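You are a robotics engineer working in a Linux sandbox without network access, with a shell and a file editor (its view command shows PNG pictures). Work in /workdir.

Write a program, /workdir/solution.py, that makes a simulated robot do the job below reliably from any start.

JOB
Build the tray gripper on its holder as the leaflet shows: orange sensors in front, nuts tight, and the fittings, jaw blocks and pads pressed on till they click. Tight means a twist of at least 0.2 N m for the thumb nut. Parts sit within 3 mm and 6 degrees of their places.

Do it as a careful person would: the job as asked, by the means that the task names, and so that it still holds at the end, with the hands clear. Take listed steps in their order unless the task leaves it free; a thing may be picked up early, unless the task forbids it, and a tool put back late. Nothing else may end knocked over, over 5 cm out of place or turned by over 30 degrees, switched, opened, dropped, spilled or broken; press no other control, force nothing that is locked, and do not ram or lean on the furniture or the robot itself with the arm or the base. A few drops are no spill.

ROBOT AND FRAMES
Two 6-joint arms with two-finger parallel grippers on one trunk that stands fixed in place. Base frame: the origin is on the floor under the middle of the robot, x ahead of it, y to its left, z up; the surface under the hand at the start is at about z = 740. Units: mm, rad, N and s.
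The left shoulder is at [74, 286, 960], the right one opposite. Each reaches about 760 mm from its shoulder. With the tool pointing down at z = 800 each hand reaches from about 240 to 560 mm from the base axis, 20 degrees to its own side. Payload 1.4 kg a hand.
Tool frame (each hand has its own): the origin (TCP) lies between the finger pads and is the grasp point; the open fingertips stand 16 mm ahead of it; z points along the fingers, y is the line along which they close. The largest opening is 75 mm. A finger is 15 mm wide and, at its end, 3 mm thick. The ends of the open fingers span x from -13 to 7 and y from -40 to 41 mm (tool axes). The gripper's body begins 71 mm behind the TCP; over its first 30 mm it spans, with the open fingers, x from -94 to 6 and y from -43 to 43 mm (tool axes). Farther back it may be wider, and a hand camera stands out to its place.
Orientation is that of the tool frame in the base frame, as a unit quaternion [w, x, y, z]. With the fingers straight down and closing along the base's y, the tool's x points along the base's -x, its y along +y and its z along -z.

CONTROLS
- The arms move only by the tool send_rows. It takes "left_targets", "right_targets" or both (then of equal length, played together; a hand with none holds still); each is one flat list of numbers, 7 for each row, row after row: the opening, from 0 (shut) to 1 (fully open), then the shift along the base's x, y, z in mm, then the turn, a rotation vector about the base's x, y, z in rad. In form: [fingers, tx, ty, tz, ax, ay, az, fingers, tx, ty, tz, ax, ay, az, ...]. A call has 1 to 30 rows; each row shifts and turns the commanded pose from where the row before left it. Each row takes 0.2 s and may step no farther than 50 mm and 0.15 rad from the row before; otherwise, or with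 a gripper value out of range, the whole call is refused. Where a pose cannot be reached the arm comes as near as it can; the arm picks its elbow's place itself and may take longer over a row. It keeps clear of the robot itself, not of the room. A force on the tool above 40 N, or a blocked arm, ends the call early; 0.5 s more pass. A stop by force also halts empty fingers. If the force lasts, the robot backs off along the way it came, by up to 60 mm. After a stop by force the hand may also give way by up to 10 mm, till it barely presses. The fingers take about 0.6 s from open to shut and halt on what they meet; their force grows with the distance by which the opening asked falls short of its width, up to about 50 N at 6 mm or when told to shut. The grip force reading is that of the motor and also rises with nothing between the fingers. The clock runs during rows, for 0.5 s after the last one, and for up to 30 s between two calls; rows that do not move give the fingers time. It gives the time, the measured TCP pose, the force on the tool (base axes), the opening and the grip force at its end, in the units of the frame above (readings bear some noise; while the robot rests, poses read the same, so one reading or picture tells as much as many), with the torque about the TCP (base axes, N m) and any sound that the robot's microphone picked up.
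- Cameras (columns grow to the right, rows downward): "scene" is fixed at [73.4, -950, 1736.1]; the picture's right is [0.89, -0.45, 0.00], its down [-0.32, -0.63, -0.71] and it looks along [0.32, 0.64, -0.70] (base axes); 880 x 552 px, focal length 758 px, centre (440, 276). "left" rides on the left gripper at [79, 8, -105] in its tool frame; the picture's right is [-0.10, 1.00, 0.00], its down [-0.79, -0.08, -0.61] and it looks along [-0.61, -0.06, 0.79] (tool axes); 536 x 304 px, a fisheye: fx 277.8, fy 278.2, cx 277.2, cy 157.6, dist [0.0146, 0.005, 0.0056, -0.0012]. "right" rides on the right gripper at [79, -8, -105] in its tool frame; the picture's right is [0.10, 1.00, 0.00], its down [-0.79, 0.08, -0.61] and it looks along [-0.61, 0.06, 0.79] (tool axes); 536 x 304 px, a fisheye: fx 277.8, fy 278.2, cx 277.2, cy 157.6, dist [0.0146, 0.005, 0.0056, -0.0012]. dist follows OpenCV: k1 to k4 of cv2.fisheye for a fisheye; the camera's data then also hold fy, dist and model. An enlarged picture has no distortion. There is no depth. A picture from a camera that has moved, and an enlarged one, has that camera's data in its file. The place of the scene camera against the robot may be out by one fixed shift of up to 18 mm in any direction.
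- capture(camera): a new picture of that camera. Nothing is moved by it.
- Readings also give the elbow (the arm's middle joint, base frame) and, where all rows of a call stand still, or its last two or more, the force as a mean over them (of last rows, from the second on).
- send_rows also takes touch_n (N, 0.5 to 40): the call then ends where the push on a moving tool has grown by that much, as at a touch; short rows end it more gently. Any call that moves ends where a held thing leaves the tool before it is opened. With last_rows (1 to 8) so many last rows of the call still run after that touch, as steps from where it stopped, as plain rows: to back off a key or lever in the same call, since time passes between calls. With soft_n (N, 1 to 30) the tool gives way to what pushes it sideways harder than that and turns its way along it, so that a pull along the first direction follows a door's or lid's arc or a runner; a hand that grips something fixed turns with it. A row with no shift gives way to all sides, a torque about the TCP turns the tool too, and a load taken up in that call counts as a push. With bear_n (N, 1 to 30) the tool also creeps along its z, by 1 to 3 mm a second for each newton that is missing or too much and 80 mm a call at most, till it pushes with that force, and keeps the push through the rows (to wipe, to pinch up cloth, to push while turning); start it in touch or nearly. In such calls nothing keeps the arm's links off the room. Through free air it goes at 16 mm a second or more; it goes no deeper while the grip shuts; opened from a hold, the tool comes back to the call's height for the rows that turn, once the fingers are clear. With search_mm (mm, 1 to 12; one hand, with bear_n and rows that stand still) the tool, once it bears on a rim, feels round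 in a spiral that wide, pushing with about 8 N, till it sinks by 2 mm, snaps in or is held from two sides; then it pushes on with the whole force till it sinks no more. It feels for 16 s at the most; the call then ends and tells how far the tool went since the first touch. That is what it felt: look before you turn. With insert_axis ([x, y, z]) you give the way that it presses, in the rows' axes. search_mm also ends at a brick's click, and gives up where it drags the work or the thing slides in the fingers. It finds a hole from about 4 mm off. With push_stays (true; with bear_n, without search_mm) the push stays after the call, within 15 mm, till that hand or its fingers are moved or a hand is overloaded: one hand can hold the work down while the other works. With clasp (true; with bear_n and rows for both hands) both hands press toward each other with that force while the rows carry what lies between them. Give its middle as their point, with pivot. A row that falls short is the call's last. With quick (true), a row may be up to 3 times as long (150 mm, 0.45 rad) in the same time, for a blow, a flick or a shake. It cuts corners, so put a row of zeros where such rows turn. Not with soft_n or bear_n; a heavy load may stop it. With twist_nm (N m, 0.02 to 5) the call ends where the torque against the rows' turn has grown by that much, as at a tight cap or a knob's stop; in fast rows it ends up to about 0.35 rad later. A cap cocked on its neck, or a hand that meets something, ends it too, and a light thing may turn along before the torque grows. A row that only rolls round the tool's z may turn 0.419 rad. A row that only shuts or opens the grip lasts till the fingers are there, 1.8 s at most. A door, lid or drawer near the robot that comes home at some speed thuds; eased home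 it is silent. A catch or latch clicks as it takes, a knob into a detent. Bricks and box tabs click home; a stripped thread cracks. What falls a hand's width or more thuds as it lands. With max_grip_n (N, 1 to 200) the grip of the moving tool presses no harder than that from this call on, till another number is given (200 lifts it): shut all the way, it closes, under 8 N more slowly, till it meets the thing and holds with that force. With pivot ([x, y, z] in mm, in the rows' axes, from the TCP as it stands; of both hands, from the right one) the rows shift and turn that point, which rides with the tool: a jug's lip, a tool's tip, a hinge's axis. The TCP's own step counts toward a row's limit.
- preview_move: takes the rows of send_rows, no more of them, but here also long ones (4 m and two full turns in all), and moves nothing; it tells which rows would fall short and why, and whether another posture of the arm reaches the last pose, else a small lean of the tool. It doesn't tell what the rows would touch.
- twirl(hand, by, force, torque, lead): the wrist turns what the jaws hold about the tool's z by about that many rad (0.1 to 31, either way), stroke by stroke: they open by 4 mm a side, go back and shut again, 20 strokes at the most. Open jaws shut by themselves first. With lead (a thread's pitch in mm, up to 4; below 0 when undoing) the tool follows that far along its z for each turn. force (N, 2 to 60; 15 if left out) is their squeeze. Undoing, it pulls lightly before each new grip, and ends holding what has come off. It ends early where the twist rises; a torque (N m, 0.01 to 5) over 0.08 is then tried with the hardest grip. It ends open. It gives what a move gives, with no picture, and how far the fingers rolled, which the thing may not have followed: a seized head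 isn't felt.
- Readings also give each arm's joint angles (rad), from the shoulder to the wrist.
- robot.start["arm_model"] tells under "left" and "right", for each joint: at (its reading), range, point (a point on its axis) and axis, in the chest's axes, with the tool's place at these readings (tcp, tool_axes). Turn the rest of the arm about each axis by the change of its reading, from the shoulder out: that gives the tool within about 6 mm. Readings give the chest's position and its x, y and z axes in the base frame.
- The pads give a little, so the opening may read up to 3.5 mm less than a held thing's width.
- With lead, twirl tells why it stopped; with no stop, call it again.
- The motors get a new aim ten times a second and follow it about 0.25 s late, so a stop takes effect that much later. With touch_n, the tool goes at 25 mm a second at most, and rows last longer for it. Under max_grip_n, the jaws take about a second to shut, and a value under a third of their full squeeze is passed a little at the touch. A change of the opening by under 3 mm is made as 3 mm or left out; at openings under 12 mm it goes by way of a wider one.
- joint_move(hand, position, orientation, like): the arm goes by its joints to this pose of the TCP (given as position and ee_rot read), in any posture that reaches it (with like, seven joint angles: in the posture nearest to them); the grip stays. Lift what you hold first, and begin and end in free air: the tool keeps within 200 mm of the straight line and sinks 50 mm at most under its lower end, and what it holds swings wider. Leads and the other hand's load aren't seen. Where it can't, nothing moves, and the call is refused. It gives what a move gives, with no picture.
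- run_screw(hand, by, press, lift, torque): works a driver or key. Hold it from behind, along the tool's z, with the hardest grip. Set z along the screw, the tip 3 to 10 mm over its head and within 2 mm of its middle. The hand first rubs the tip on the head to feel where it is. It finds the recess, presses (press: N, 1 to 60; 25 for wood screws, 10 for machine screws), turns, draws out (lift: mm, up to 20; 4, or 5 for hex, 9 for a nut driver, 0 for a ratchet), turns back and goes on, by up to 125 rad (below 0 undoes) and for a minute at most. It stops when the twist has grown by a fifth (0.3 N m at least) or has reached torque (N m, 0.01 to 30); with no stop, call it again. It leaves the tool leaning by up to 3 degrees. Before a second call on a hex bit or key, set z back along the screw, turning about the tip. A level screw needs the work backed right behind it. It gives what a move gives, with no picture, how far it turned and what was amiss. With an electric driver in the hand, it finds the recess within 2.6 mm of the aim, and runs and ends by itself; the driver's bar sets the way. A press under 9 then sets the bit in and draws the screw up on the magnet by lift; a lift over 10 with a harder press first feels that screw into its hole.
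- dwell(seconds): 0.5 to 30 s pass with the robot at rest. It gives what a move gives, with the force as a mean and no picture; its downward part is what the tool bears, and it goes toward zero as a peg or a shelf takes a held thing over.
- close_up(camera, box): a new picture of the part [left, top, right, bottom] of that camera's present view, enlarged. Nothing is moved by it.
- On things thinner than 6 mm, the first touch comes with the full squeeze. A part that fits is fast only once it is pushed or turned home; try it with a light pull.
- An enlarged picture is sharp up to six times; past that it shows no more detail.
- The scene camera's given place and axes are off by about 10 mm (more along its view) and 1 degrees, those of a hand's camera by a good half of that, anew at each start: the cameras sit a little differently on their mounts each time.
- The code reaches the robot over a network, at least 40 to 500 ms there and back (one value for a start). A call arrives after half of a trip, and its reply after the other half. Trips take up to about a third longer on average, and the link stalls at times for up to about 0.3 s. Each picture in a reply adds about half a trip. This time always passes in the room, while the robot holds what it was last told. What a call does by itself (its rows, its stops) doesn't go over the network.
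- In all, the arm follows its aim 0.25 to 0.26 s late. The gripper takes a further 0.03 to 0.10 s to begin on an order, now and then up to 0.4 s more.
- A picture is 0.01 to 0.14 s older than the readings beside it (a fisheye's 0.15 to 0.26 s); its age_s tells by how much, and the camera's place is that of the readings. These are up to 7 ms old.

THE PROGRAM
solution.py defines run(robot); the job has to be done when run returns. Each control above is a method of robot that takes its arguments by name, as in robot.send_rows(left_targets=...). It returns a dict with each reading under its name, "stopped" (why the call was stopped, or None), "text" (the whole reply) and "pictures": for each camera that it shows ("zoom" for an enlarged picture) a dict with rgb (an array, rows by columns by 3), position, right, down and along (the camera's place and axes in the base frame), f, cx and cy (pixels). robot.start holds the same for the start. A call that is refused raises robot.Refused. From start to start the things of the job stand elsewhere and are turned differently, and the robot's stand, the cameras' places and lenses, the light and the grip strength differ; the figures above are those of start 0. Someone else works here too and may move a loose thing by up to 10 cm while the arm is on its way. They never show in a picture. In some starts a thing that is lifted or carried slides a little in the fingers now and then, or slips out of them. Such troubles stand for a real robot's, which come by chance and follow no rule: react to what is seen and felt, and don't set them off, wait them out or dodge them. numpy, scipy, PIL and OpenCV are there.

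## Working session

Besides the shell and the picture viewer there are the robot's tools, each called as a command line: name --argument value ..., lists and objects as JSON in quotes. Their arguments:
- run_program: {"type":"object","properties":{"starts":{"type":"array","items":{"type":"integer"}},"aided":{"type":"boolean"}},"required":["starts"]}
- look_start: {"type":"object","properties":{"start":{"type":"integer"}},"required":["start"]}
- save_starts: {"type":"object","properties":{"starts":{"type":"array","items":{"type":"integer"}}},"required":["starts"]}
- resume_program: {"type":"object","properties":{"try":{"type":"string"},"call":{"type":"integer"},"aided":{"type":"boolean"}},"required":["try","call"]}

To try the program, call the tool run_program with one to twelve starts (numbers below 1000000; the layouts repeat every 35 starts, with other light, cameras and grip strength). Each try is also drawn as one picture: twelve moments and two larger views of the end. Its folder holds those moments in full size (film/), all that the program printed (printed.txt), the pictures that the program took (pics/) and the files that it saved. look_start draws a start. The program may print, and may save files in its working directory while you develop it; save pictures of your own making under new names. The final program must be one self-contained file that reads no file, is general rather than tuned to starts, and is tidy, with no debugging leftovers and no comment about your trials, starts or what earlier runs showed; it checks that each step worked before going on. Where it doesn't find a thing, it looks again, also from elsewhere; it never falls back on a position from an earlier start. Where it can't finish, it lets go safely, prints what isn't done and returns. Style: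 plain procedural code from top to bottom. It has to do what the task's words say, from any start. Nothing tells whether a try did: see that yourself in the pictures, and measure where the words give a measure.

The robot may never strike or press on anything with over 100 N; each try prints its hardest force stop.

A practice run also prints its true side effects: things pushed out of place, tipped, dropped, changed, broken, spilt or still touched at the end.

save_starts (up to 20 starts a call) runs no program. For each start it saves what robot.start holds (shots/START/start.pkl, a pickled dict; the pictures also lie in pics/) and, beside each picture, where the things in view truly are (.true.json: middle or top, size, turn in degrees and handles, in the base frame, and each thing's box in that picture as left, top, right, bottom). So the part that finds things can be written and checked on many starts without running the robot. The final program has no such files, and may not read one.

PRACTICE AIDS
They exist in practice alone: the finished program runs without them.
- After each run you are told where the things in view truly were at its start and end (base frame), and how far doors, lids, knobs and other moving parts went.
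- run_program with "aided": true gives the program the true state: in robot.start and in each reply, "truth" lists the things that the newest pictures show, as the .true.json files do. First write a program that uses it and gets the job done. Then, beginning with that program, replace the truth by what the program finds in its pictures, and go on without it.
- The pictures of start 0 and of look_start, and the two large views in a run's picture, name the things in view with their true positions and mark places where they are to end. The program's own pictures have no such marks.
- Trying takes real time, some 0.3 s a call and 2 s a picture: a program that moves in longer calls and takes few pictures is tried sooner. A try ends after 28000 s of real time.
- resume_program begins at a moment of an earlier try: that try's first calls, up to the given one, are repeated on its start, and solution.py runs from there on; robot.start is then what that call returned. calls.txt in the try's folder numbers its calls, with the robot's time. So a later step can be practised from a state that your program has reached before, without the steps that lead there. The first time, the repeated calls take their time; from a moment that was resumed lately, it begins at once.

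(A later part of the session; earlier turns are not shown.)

View /workdir/tmp/leaf.png

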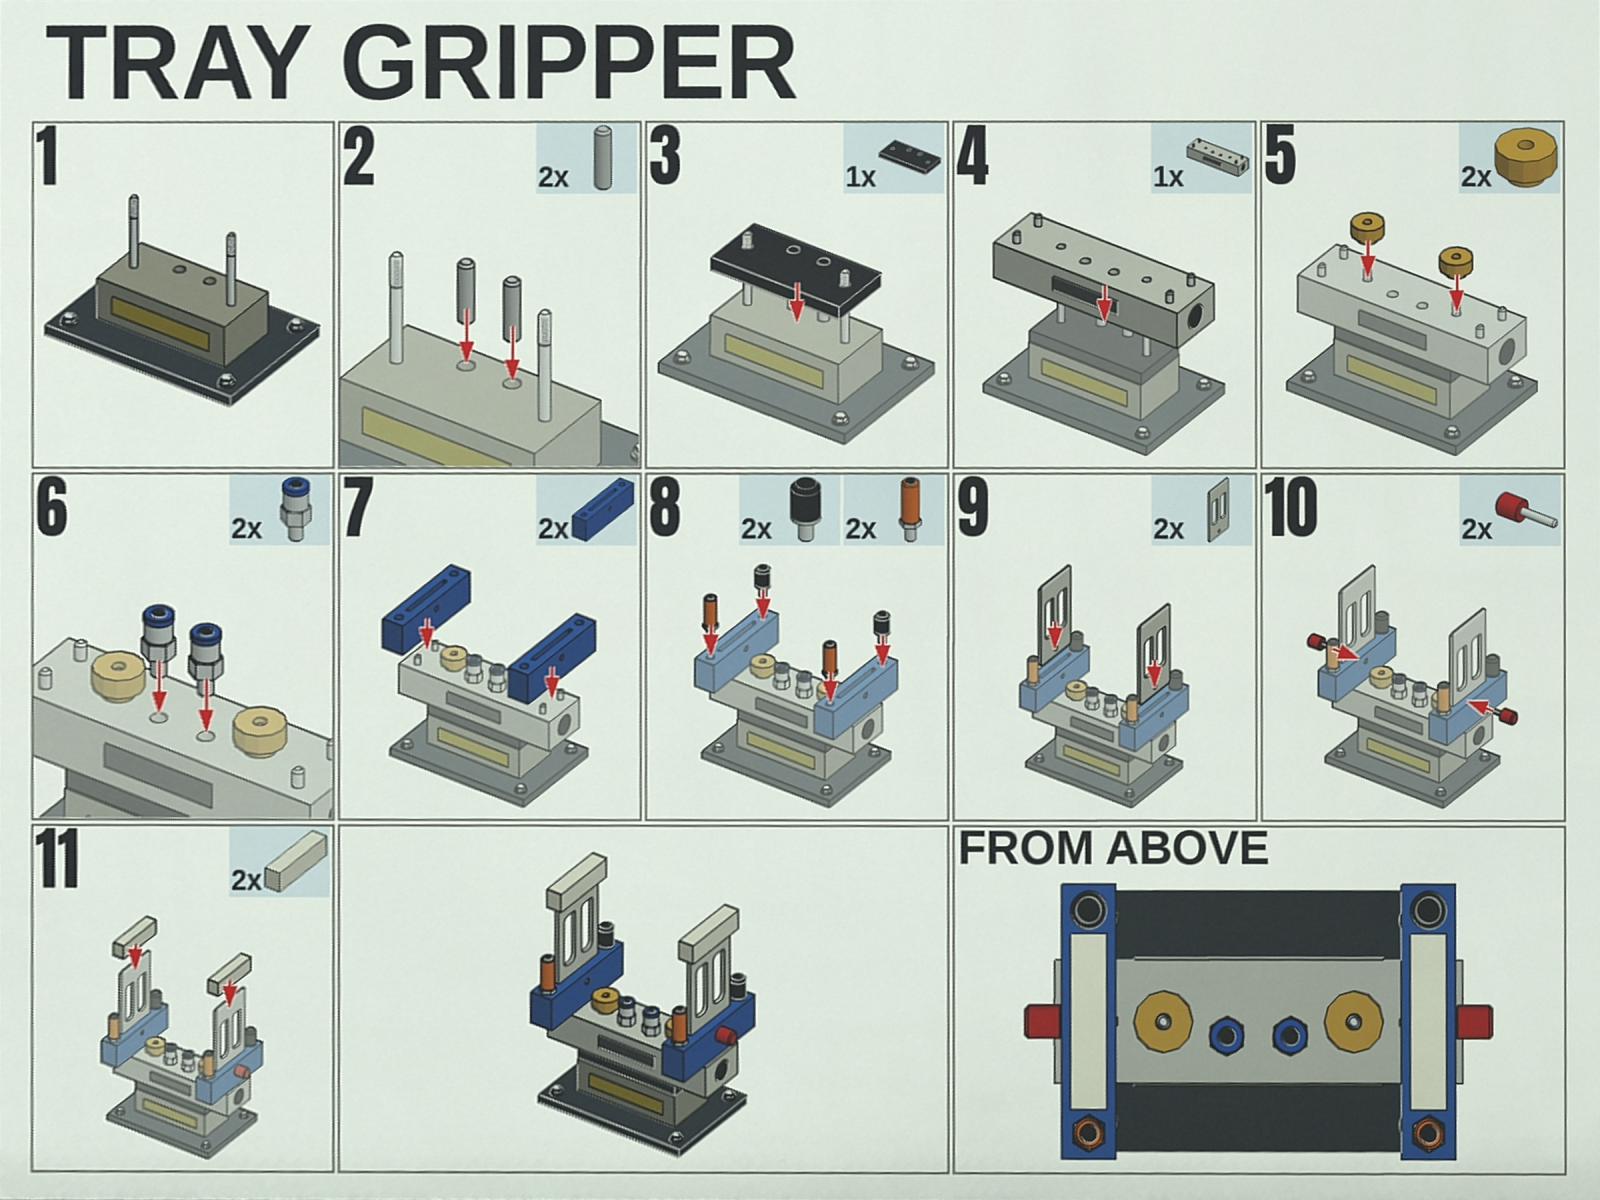

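View /workdir/tmp/leafA.png

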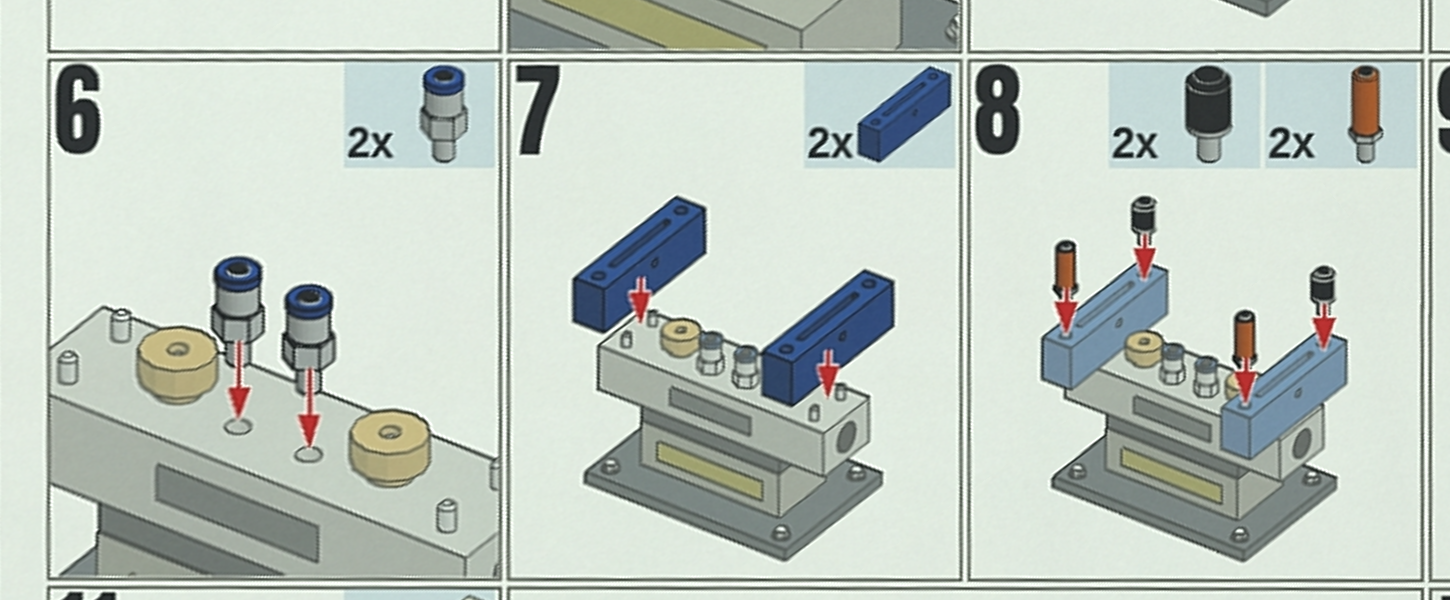

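View /workdir/tmp/leafD.png

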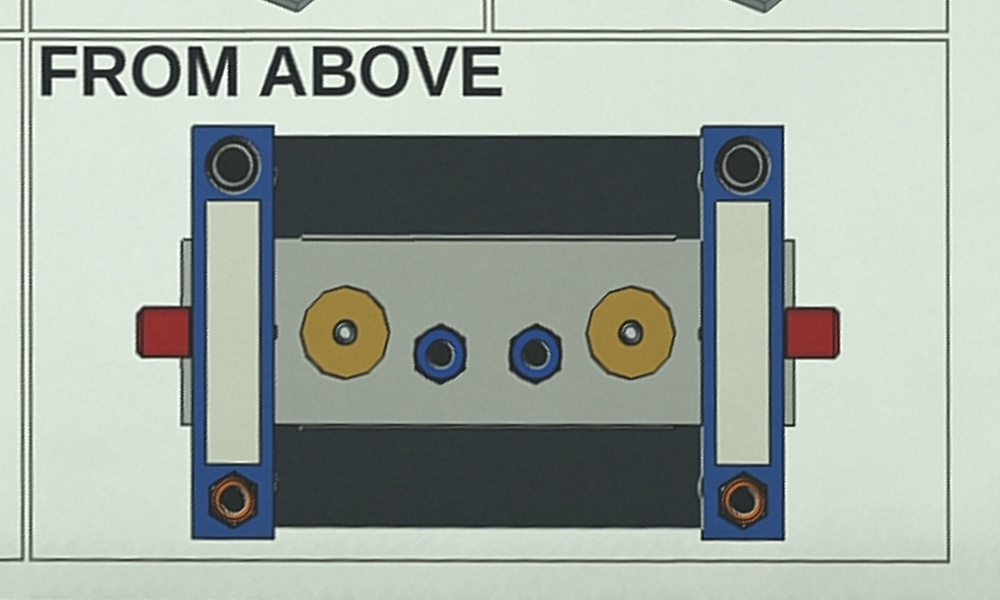

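```bash
cd /workdir; cat > dev/lay.py <<'E'
import json,glob,cv2,numpy as np,pickle
ims=[]
for s in range(20):
    T={}
    for c in ('scene','left','right'):
        for t in json.load(open(f'shots/{s}/pics/000_{c}.true.json'))['things']:
            T[(t['name'],tuple(t['centre']))]=t
    st=pickle.load(open(f'shots/{s}/start.pkl','rb'))
    print(s,st['left_position'],st['right_position'],st['chest position'],st['pictures']['scene']['position'],st['pictures']['scene']['f'])
    print('   ','; '.join(f"{k[0]} {int(k[1][0])},{int(k[1][1])},{int(k[1][2])} y{int(t['yaw'])} t{t['tilt']}" for k,t in sorted(T.items())))
    ims.append(st['pictures']['scene']['rgb'][:,:,::-1])
for k in range(5):
    cv2.imwrite(f'tmp/lay{k}.png',np.vstack([np.hstack(ims[4*k:4*k+2]),np.hstack(ims[4*k+2:4*k+4])]))
E
python3 dev/lay.py
```

```text
0 [270.0, 45.0, 997.7] [319.4, -232.0, 997.7] [0.0, 0.0, 959.9] [  73.4 -950.  1736.1] 758.3
    adapter plate 550,69,745 y164 t0; air fitting 301,-306,763 y-90 t0; dowel pin 256,-340,755 y124 t0; dowel pin 384,-195,755 y56 t0; finger pad 567,-321,749 y140 t0; finger plate 490,-287,799 y-90 t2; finger plate 490,-243,799 y-90 t2; gripper head 370,222,760 y110 t0; jaw block 586,166,756 y-90 t0; lock pin 435,-426,764 y90 t92; lock pin 435,-374,764 y90 t92; rubber buffer 252,-224,757 y-43 t0; rubber buffer 527,-151,756 y-81 t0; thumb nut 318,-47,747 y-47 t0; tray sensor 301,-354,768 y-90 t0; tray sensor 349,-354,768 y-90 t0
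1 [318.0, 234.1, 997.8] [288.2, -422.1, 995.4] [0.0, 0.1, 959.9] [ 205.6  207.  1864.8] 616.9
    adapter plate 484,504,745 y-47 t0; air fitting 351,-156,763 y-90 t0; dowel pin 386,-2,755 y-171 t0; dowel pin 560,-353,755 y118 t0; finger pad 573,-185,749 y104 t0; finger plate 540,-137,799 y-90 t2; finger plate 540,-93,799 y-90 t2; gripper head 433,327,760 y-108 t0; jaw block 560,186,752 y-160 t90; lock pin 485,-276,764 y90 t92; lock pin 485,-224,764 y90 t92; rubber buffer 516,-336,757 y-105 t0; rubber buffer 564,-17,756 y-94 t0; thumb nut 307,183,747 y-176 t0; tray sensor 351,-204,768 y-90 t0; tray sensor 399,-204,768 y-90 t0
2 [314.0, 115.8, 997.8] [318.4, -233.2, 998.1] [0.2, 0.2, 960.0] [   22.7 -1029.6  1658. ] 758.3
    adapter plate 596,23,745 y-151 t0; air fitting 351,-256,763 y-90 t0; dowel pin 294,37,755 y69 t0; dowel pin 349,-51,755 y-63 t0; finger pad 607,-313,749 y-105 t0; finger plate 540,-237,799 y-90 t2; finger plate 540,-193,799 y-90 t2; gripper head 442,385,760 y97 t0; jaw block 495,236,756 y-67 t0; lock pin 485,-376,764 y90 t92; lock pin 485,-324,764 y90 t92; rubber buffer 475,-163,757 y-26 t0; rubber buffer 546,-128,756 y-173 t0; thumb nut 305,82,747 y-139 t0; tray sensor 351,-304,768 y-90 t0; tray sensor 399,-304,768 y-90 t0
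3 [303.2, 141.1, 997.8] [313.5, -116.6, 997.9] [0.1, -0.0, 959.9] [ 310.3  900.4 1396.6] 629.7
    adapter plate 344,410,745 y-93 t0; air fitting 301,-206,763 y-90 t0; dowel pin 512,-288,755 y-174 t0; dowel pin 628,-161,755 y-6 t0; finger pad 582,-283,749 y-97 t0; finger plate 490,-186,799 y-90 t2; finger plate 490,-143,799 y-90 t2; gripper head 367,258,760 y-171 t0; jaw block 593,206,752 y-7 t90; lock pin 435,-326,764 y90 t92; lock pin 435,-274,764 y90 t92; rubber buffer 554,-86,756 y79 t0; rubber buffer 588,-4,757 y-121 t0; thumb nut 258,159,747 y36 t0; tray sensor 301,-254,768 y-90 t0; tray sensor 349,-254,768 y-90 t0
4 [258.5, 88.1, 997.9] [294.3, -160.6, 997.5] [-0.1, -0.0, 960.0] [  91.7 -721.8 1473.5] 736.3
    adapter plate 481,344,745 y-93 t0; air fitting 301,-306,763 y-90 t0; dowel pin 271,-46,755 y162 t0; dowel pin 527,-82,755 y66 t0; finger pad 477,-322,749 y-89 t0; finger plate 490,-286,799 y-90 t2; finger plate 490,-243,799 y-90 t2; gripper head 320,190,760 y-98 t0; jaw block 510,86,752 y14 t90; lock pin 435,-426,764 y90 t92; lock pin 435,-374,764 y90 t92; rubber buffer 409,-164,757 y-11 t0; rubber buffer 668,-339,756 y107 t0; thumb nut 271,50,747 y-15 t0; tray sensor 301,-354,768 y-90 t0; tray sensor 349,-354,768 y-90 t0
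5 [290.8, 164.9, 997.7] [285.2, -423.8, 994.8] [-0.2, -0.1, 960.0] [ 383.5 -615.8 1591.4] 612.3
    adapter plate 427,452,745 y31 t0; air fitting 401,-156,763 y-90 t0; dowel pin 395,-42,755 y171 t0; dowel pin 503,-144,755 y-56 t0; finger pad 705,-231,749 y-93 t0; finger plate 590,-137,799 y-90 t2; finger plate 590,-93,799 y-90 t2; gripper head 600,238,760 y-173 t0; jaw block 595,359,756 y-115 t0; lock pin 535,-276,764 y90 t92; lock pin 535,-224,764 y90 t92; rubber buffer 355,103,756 y32 t0; rubber buffer 611,-262,757 y70 t0; thumb nut 358,183,747 y127 t0; tray sensor 401,-204,768 y-90 t0; tray sensor 449,-204,768 y-90 t0
6 [248.8, 111.7, 1022.2] [269.6, -448.6, 995.1] [0.1, -0.0, 960.3] [ -50.8   24.5 2147.3] 758.3
    adapter plate 452,284,745 y-86 t0; air fitting 351,-156,763 y-90 t0; dowel pin 306,-48,755 y-146 t0; dowel pin 450,-185,755 y-88 t0; finger pad 564,-221,749 y-97 t0; finger plate 540,-137,799 y-90 t2; finger plate 540,-93,799 y-90 t2; gripper head 352,430,760 y-82 t0; jaw block 587,264,752 y127 t90; lock pin 485,-276,764 y90 t92; lock pin 485,-224,764 y90 t92; rubber buffer 416,-28,757 y-76 t0; rubber buffer 419,-362,756 y-155 t0; thumb nut 325,100,747 y-120 t0; tray sensor 351,-204,768 y-90 t0; tray sensor 399,-204,768 y-90 t0
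7 [262.1, 79.3, 997.6] [235.6, -488.7, 1017.9] [-0.1, -0.1, 960.1] [-443.3 -995.9 1999.3] 758.3
    adapter plate 448,118,745 y179 t0; air fitting 301,-256,763 y-90 t0; dowel pin 395,-249,755 y-163 t0; dowel pin 439,-130,755 y86 t0; finger pad 567,-321,749 y-120 t0; finger plate 490,-237,799 y-90 t2; finger plate 490,-193,799 y-90 t2; gripper head 307,283,760 y-84 t0; jaw block 448,198,756 y-98 t0; lock pin 435,-376,764 y90 t92; lock pin 435,-324,764 y90 t92; rubber buffer 578,-110,756 y16 t0; rubber buffer 598,-172,757 y-60 t0; thumb nut 341,93,747 y142 t0; tray sensor 301,-304,768 y-90 t0; tray sensor 349,-304,768 y-90 t0
8 [270.2, 45.0, 997.8] [323.7, -225.6, 997.7] [0.2, 0.0, 959.9] [ 381.4  694.6 1479.9] 580.0
    adapter plate 451,301,745 y-79 t0; air fitting 301,-306,763 y-90 t0; dowel pin 360,-227,755 y-40 t0; dowel pin 473,65,755 y93 t0; finger pad 527,-352,749 y121 t0; finger plate 490,-287,799 y-90 t2; finger plate 490,-243,799 y-90 t2; gripper head 261,171,760 y88 t0; jaw block 504,151,752 y-36 t90; lock pin 435,-426,764 y90 t92; lock pin 435,-374,764 y90 t92; rubber buffer 362,-154,756 y161 t0; rubber buffer 418,-317,757 y-168 t0; thumb nut 403,66,747 y-42 t0; tray sensor 301,-354,768 y-90 t0; tray sensor 349,-354,768 y-90 t0
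9 [267.2, 61.0, 997.7] [302.4, -253.7, 997.7] [0.1, 0.1, 959.9] [ -40.8 -923.6 1744.9] 758.3
    adapter plate 561,116,745 y-67 t0; air fitting 301,-256,763 y-90 t0; dowel pin 316,-486,755 y-33 t0; dowel pin 517,-90,755 y99 t0; finger pad 613,-213,749 y-4 t0; finger plate 490,-236,799 y-90 t2; finger plate 490,-193,799 y-90 t2; gripper head 386,232,760 y88 t0; jaw block 492,214,756 y-96 t0; lock pin 435,-376,764 y90 t92; lock pin 435,-324,764 y90 t92; rubber buffer 236,-314,757 y-18 t0; rubber buffer 317,-158,751 y-179 t104; thumb nut 265,10,747 y63 t0; tray sensor 301,-304,768 y-90 t0; tray sensor 349,-304,768 y-90 t0
10 [313.5, 115.2, 997.9] [332.9, -212.7, 997.8] [0.1, 0.1, 960.1] [ 258.5 -901.1 1139.5] 758.3
    adapter plate 359,277,745 y-89 t0; air fitting 301,-256,763 y-90 t0; dowel pin 283,-15,755 y-13 t0; dowel pin 406,-257,755 y-18 t0; finger pad 664,-205,749 y-76 t0; finger plate 490,-237,799 y-90 t2; finger plate 490,-193,799 y-90 t2; gripper head 267,205,760 y-85 t0; jaw block 492,203,752 y-50 t90; lock pin 435,-376,764 y90 t92; lock pin 435,-324,764 y90 t92; rubber buffer 253,-210,757 y84 t0; rubber buffer 590,-426,756 y145 t0; thumb nut 341,92,747 y-68 t0; tray sensor 301,-304,768 y-90 t0; tray sensor 349,-304,768 y-90 t0
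11 [249.3, 111.0, 1026.0] [265.7, -457.3, 997.1] [-0.1, -0.1, 960.0] [ 197.6  707.6 1366.9] 581.9
    adapter plate 412,328,745 y-51 t0; air fitting 351,-206,763 y-90 t0; dowel pin 424,-123,755 y110 t0; dowel pin 489,-182,755 y-125 t0; finger pad 651,-228,749 y106 t0; finger plate 540,-186,799 y-90 t2; finger plate 540,-143,799 y-90 t2; gripper head 517,162,760 y174 t0; jaw block 667,233,756 y-96 t0; lock pin 485,-274,764 y90 t92; rubber buffer 305,-290,757 y-63 t0; rubber buffer 326,-90,756 y159 t0; thumb nut 346,114,747 y-71 t0; thumb nut 372,37,747 y-4 t0; tray sensor 351,-254,768 y-90 t0; tray sensor 399,-254,768 y-90 t0
12 [262.4, 76.6, 998.0] [238.0, -486.6, 996.6] [-0.1, -0.1, 960.1] [ 218.9  -14.4 1826.3] 518.8
    adapter plate 402,235,745 y87 t0; air fitting 301,-256,763 y-90 t0; dowel pin 509,-94,755 y-59 t0; dowel pin 559,-23,755 y143 t0; finger pad 611,-263,749 y-77 t0; finger plate 490,-236,799 y-90 t2; finger plate 490,-193,799 y-90 t2; gripper head 291,289,760 y-68 t0; jaw block 510,85,752 y36 t90; lock pin 435,-376,764 y90 t92; lock pin 435,-324,764 y90 t92; rubber buffer 272,-420,757 y-159 t0; rubber buffer 591,-143,756 y108 t0; thumb nut 276,54,747 y56 t0; tray sensor 301,-304,768 y-90 t0; tray sensor 349,-304,768 y-90 t0
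13 [269.2, 52.3, 996.9] [315.9, -237.1, 997.7] [-0.2, -0.1, 959.9] [ 189.8 -379.5 1780.7] 581.0
    adapter plate 382,145,745 y124 t0; air fitting 301,-256,763 y-90 t0; dowel pin 299,-412,755 y38 t0; dowel pin 304,5,755 y-43 t0; finger pad 624,-197,749 y-114 t0; finger plate 490,-237,799 y-90 t2; finger plate 490,-193,799 y-90 t2; gripper head 267,224,760 y-79 t0; jaw block 521,86,752 y-21 t90; lock pin 435,-376,764 y90 t92; lock pin 435,-324,764 y90 t92; rubber buffer 401,-131,756 y-8 t0; rubber buffer 470,-475,757 y-111 t0; thumb nut 255,-2,747 y-67 t0; tray sensor 301,-304,768 y-90 t0; tray sensor 349,-304,768 y-90 t0
14 [268.5, 52.3, 997.6] [239.0, -491.3, 997.7] [0.1, 0.0, 959.9] [ 425.8  534.8 1566.5] 576.8
    adapter plate 491,234,745 y-97 t0; air fitting 401,-306,763 y-90 t0; dowel pin 486,-502,755 y161 t0; dowel pin 698,-488,755 y-164 t0; finger pad 612,-332,749 y-63 t0; finger plate 590,-287,799 y-90 t2; finger plate 590,-243,799 y-90 t2; gripper head 403,149,760 y-91 t0; jaw block 625,99,752 y-10 t90; lock pin 535,-426,764 y90 t92; lock pin 535,-374,764 y90 t92; rubber buffer 352,-369,756 y8 t0; rubber buffer 524,-161,757 y115 t0; thumb nut 467,88,747 y-177 t0; tray sensor 401,-354,768 y-90 t0; tray sensor 449,-354,768 y-90 t0
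15 [267.5, 57.5, 997.8] [224.0, -498.5, 1026.8] [0.2, -0.0, 960.2] [ 278.9 -962.9 1102.6] 704.2
    adapter plate 558,-17,745 y66 t0; air fitting 301,-256,763 y-90 t0; dowel pin 229,66,755 y-61 t0; dowel pin 278,-436,755 y-24 t0; finger pad 594,-268,749 y-157 t0; finger plate 490,-237,799 y-90 t2; finger plate 490,-193,799 y-90 t2; gripper head 344,273,760 y-93 t0; jaw block 439,150,752 y140 t90; lock pin 435,-376,764 y90 t92; lock pin 435,-324,764 y90 t92; rubber buffer 340,-436,756 y-14 t0; rubber buffer 721,-395,757 y-27 t0; thumb nut 322,122,747 y-136 t0; tray sensor 301,-304,768 y-90 t0; tray sensor 349,-304,768 y-90 t0
16 [282.0, 177.4, 997.8] [272.6, -443.5, 995.0] [0.0, -0.0, 959.9] [  77.  -408.1 1663.9] 595.3
    adapter plate 493,397,745 y75 t0; air fitting 351,-206,763 y-90 t0; dowel pin 341,179,755 y61 t0; dowel pin 351,127,755 y-133 t0; finger pad 567,-254,749 y-79 t0; finger plate 540,-186,799 y-90 t2; finger plate 540,-143,799 y-90 t2; gripper head 325,327,760 y87 t0; jaw block 589,34,752 y179 t90; lock pin 485,-326,764 y90 t92; lock pin 485,-274,764 y90 t92; rubber buffer 365,-419,756 y-38 t0; rubber buffer 484,-147,757 y-22 t0; thumb nut 425,192,747 y-87 t0; tray sensor 351,-254,768 y-90 t0; tray sensor 399,-254,768 y-90 t0
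17 [258.4, 85.6, 998.1] [257.3, -467.5, 1018.6] [0.0, 0.0, 959.9] [ 250.6  699.1 1412.4] 610.2
    adapter plate 561,147,745 y-65 t0; air fitting 351,-206,763 y-90 t0; dowel pin 377,-24,755 y-87 t0; dowel pin 643,6,755 y134 t0; finger pad 598,-268,749 y-83 t0; finger plate 540,-187,799 y-90 t2; finger plate 540,-143,799 y-90 t2; gripper head 379,249,760 y27 t0; jaw block 582,262,756 y-93 t0; lock pin 485,-274,764 y90 t92; rubber buffer 450,-242,756 y-28 t0; rubber buffer 712,-202,757 y79 t0; thumb nut 349,141,747 y115 t0; thumb nut 390,42,747 y128 t0; tray sensor 351,-254,768 y-90 t0; tray sensor 399,-254,768 y-90 t0
18 [307.2, 247.2, 997.5] [270.4, -36.8, 997.8] [0.3, 0.0, 960.0] [-178.6 -865.  2180.3] 758.3
    adapter plate 388,324,745 y162 t0; air fitting 301,-106,763 y-90 t0; dowel pin 245,-106,755 y154 t0; dowel pin 398,-309,755 y46 t0; finger pad 523,-184,749 y-82 t0; finger plate 490,-86,799 y-90 t2; finger plate 490,-43,799 y-90 t2; gripper head 340,464,760 y176 t0; jaw block 530,248,752 y-178 t90; lock pin 435,-226,764 y90 t92; lock pin 435,-174,764 y90 t92; rubber buffer 251,110,756 y-151 t0; rubber buffer 632,-246,757 y148 t0; thumb nut 295,276,747 y-77 t0; tray sensor 301,-154,768 y-90 t0; tray sensor 349,-154,768 y-90 t0
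19 [301.7, 141.9, 998.3] [278.5, -433.8, 994.3] [-0.2, -0.0, 959.9] [ 275.6 -567.8 1617.4] 724.0
    adapter plate 684,168,745 y-136 t0; air fitting 401,-106,763 y-90 t0; dowel pin 524,262,755 y159 t0; dowel pin 550,-280,755 y81 t0; finger pad 639,-130,749 y117 t0; finger plate 590,-87,799 y-90 t2; finger plate 590,-43,799 y-90 t2; gripper head 418,418,760 y142 t0; jaw block 692,332,756 y-79 t0; lock pin 535,-226,764 y90 t92; lock pin 535,-174,764 y90 t92; rubber buffer 351,-92,756 y164 t0; rubber buffer 503,-198,760 y-71 t0; thumb nut 449,175,747 y-79 t0; tray sensor 401,-154,768 y-90 t0; tray sensor 449,-154,768 y-90 t0
```

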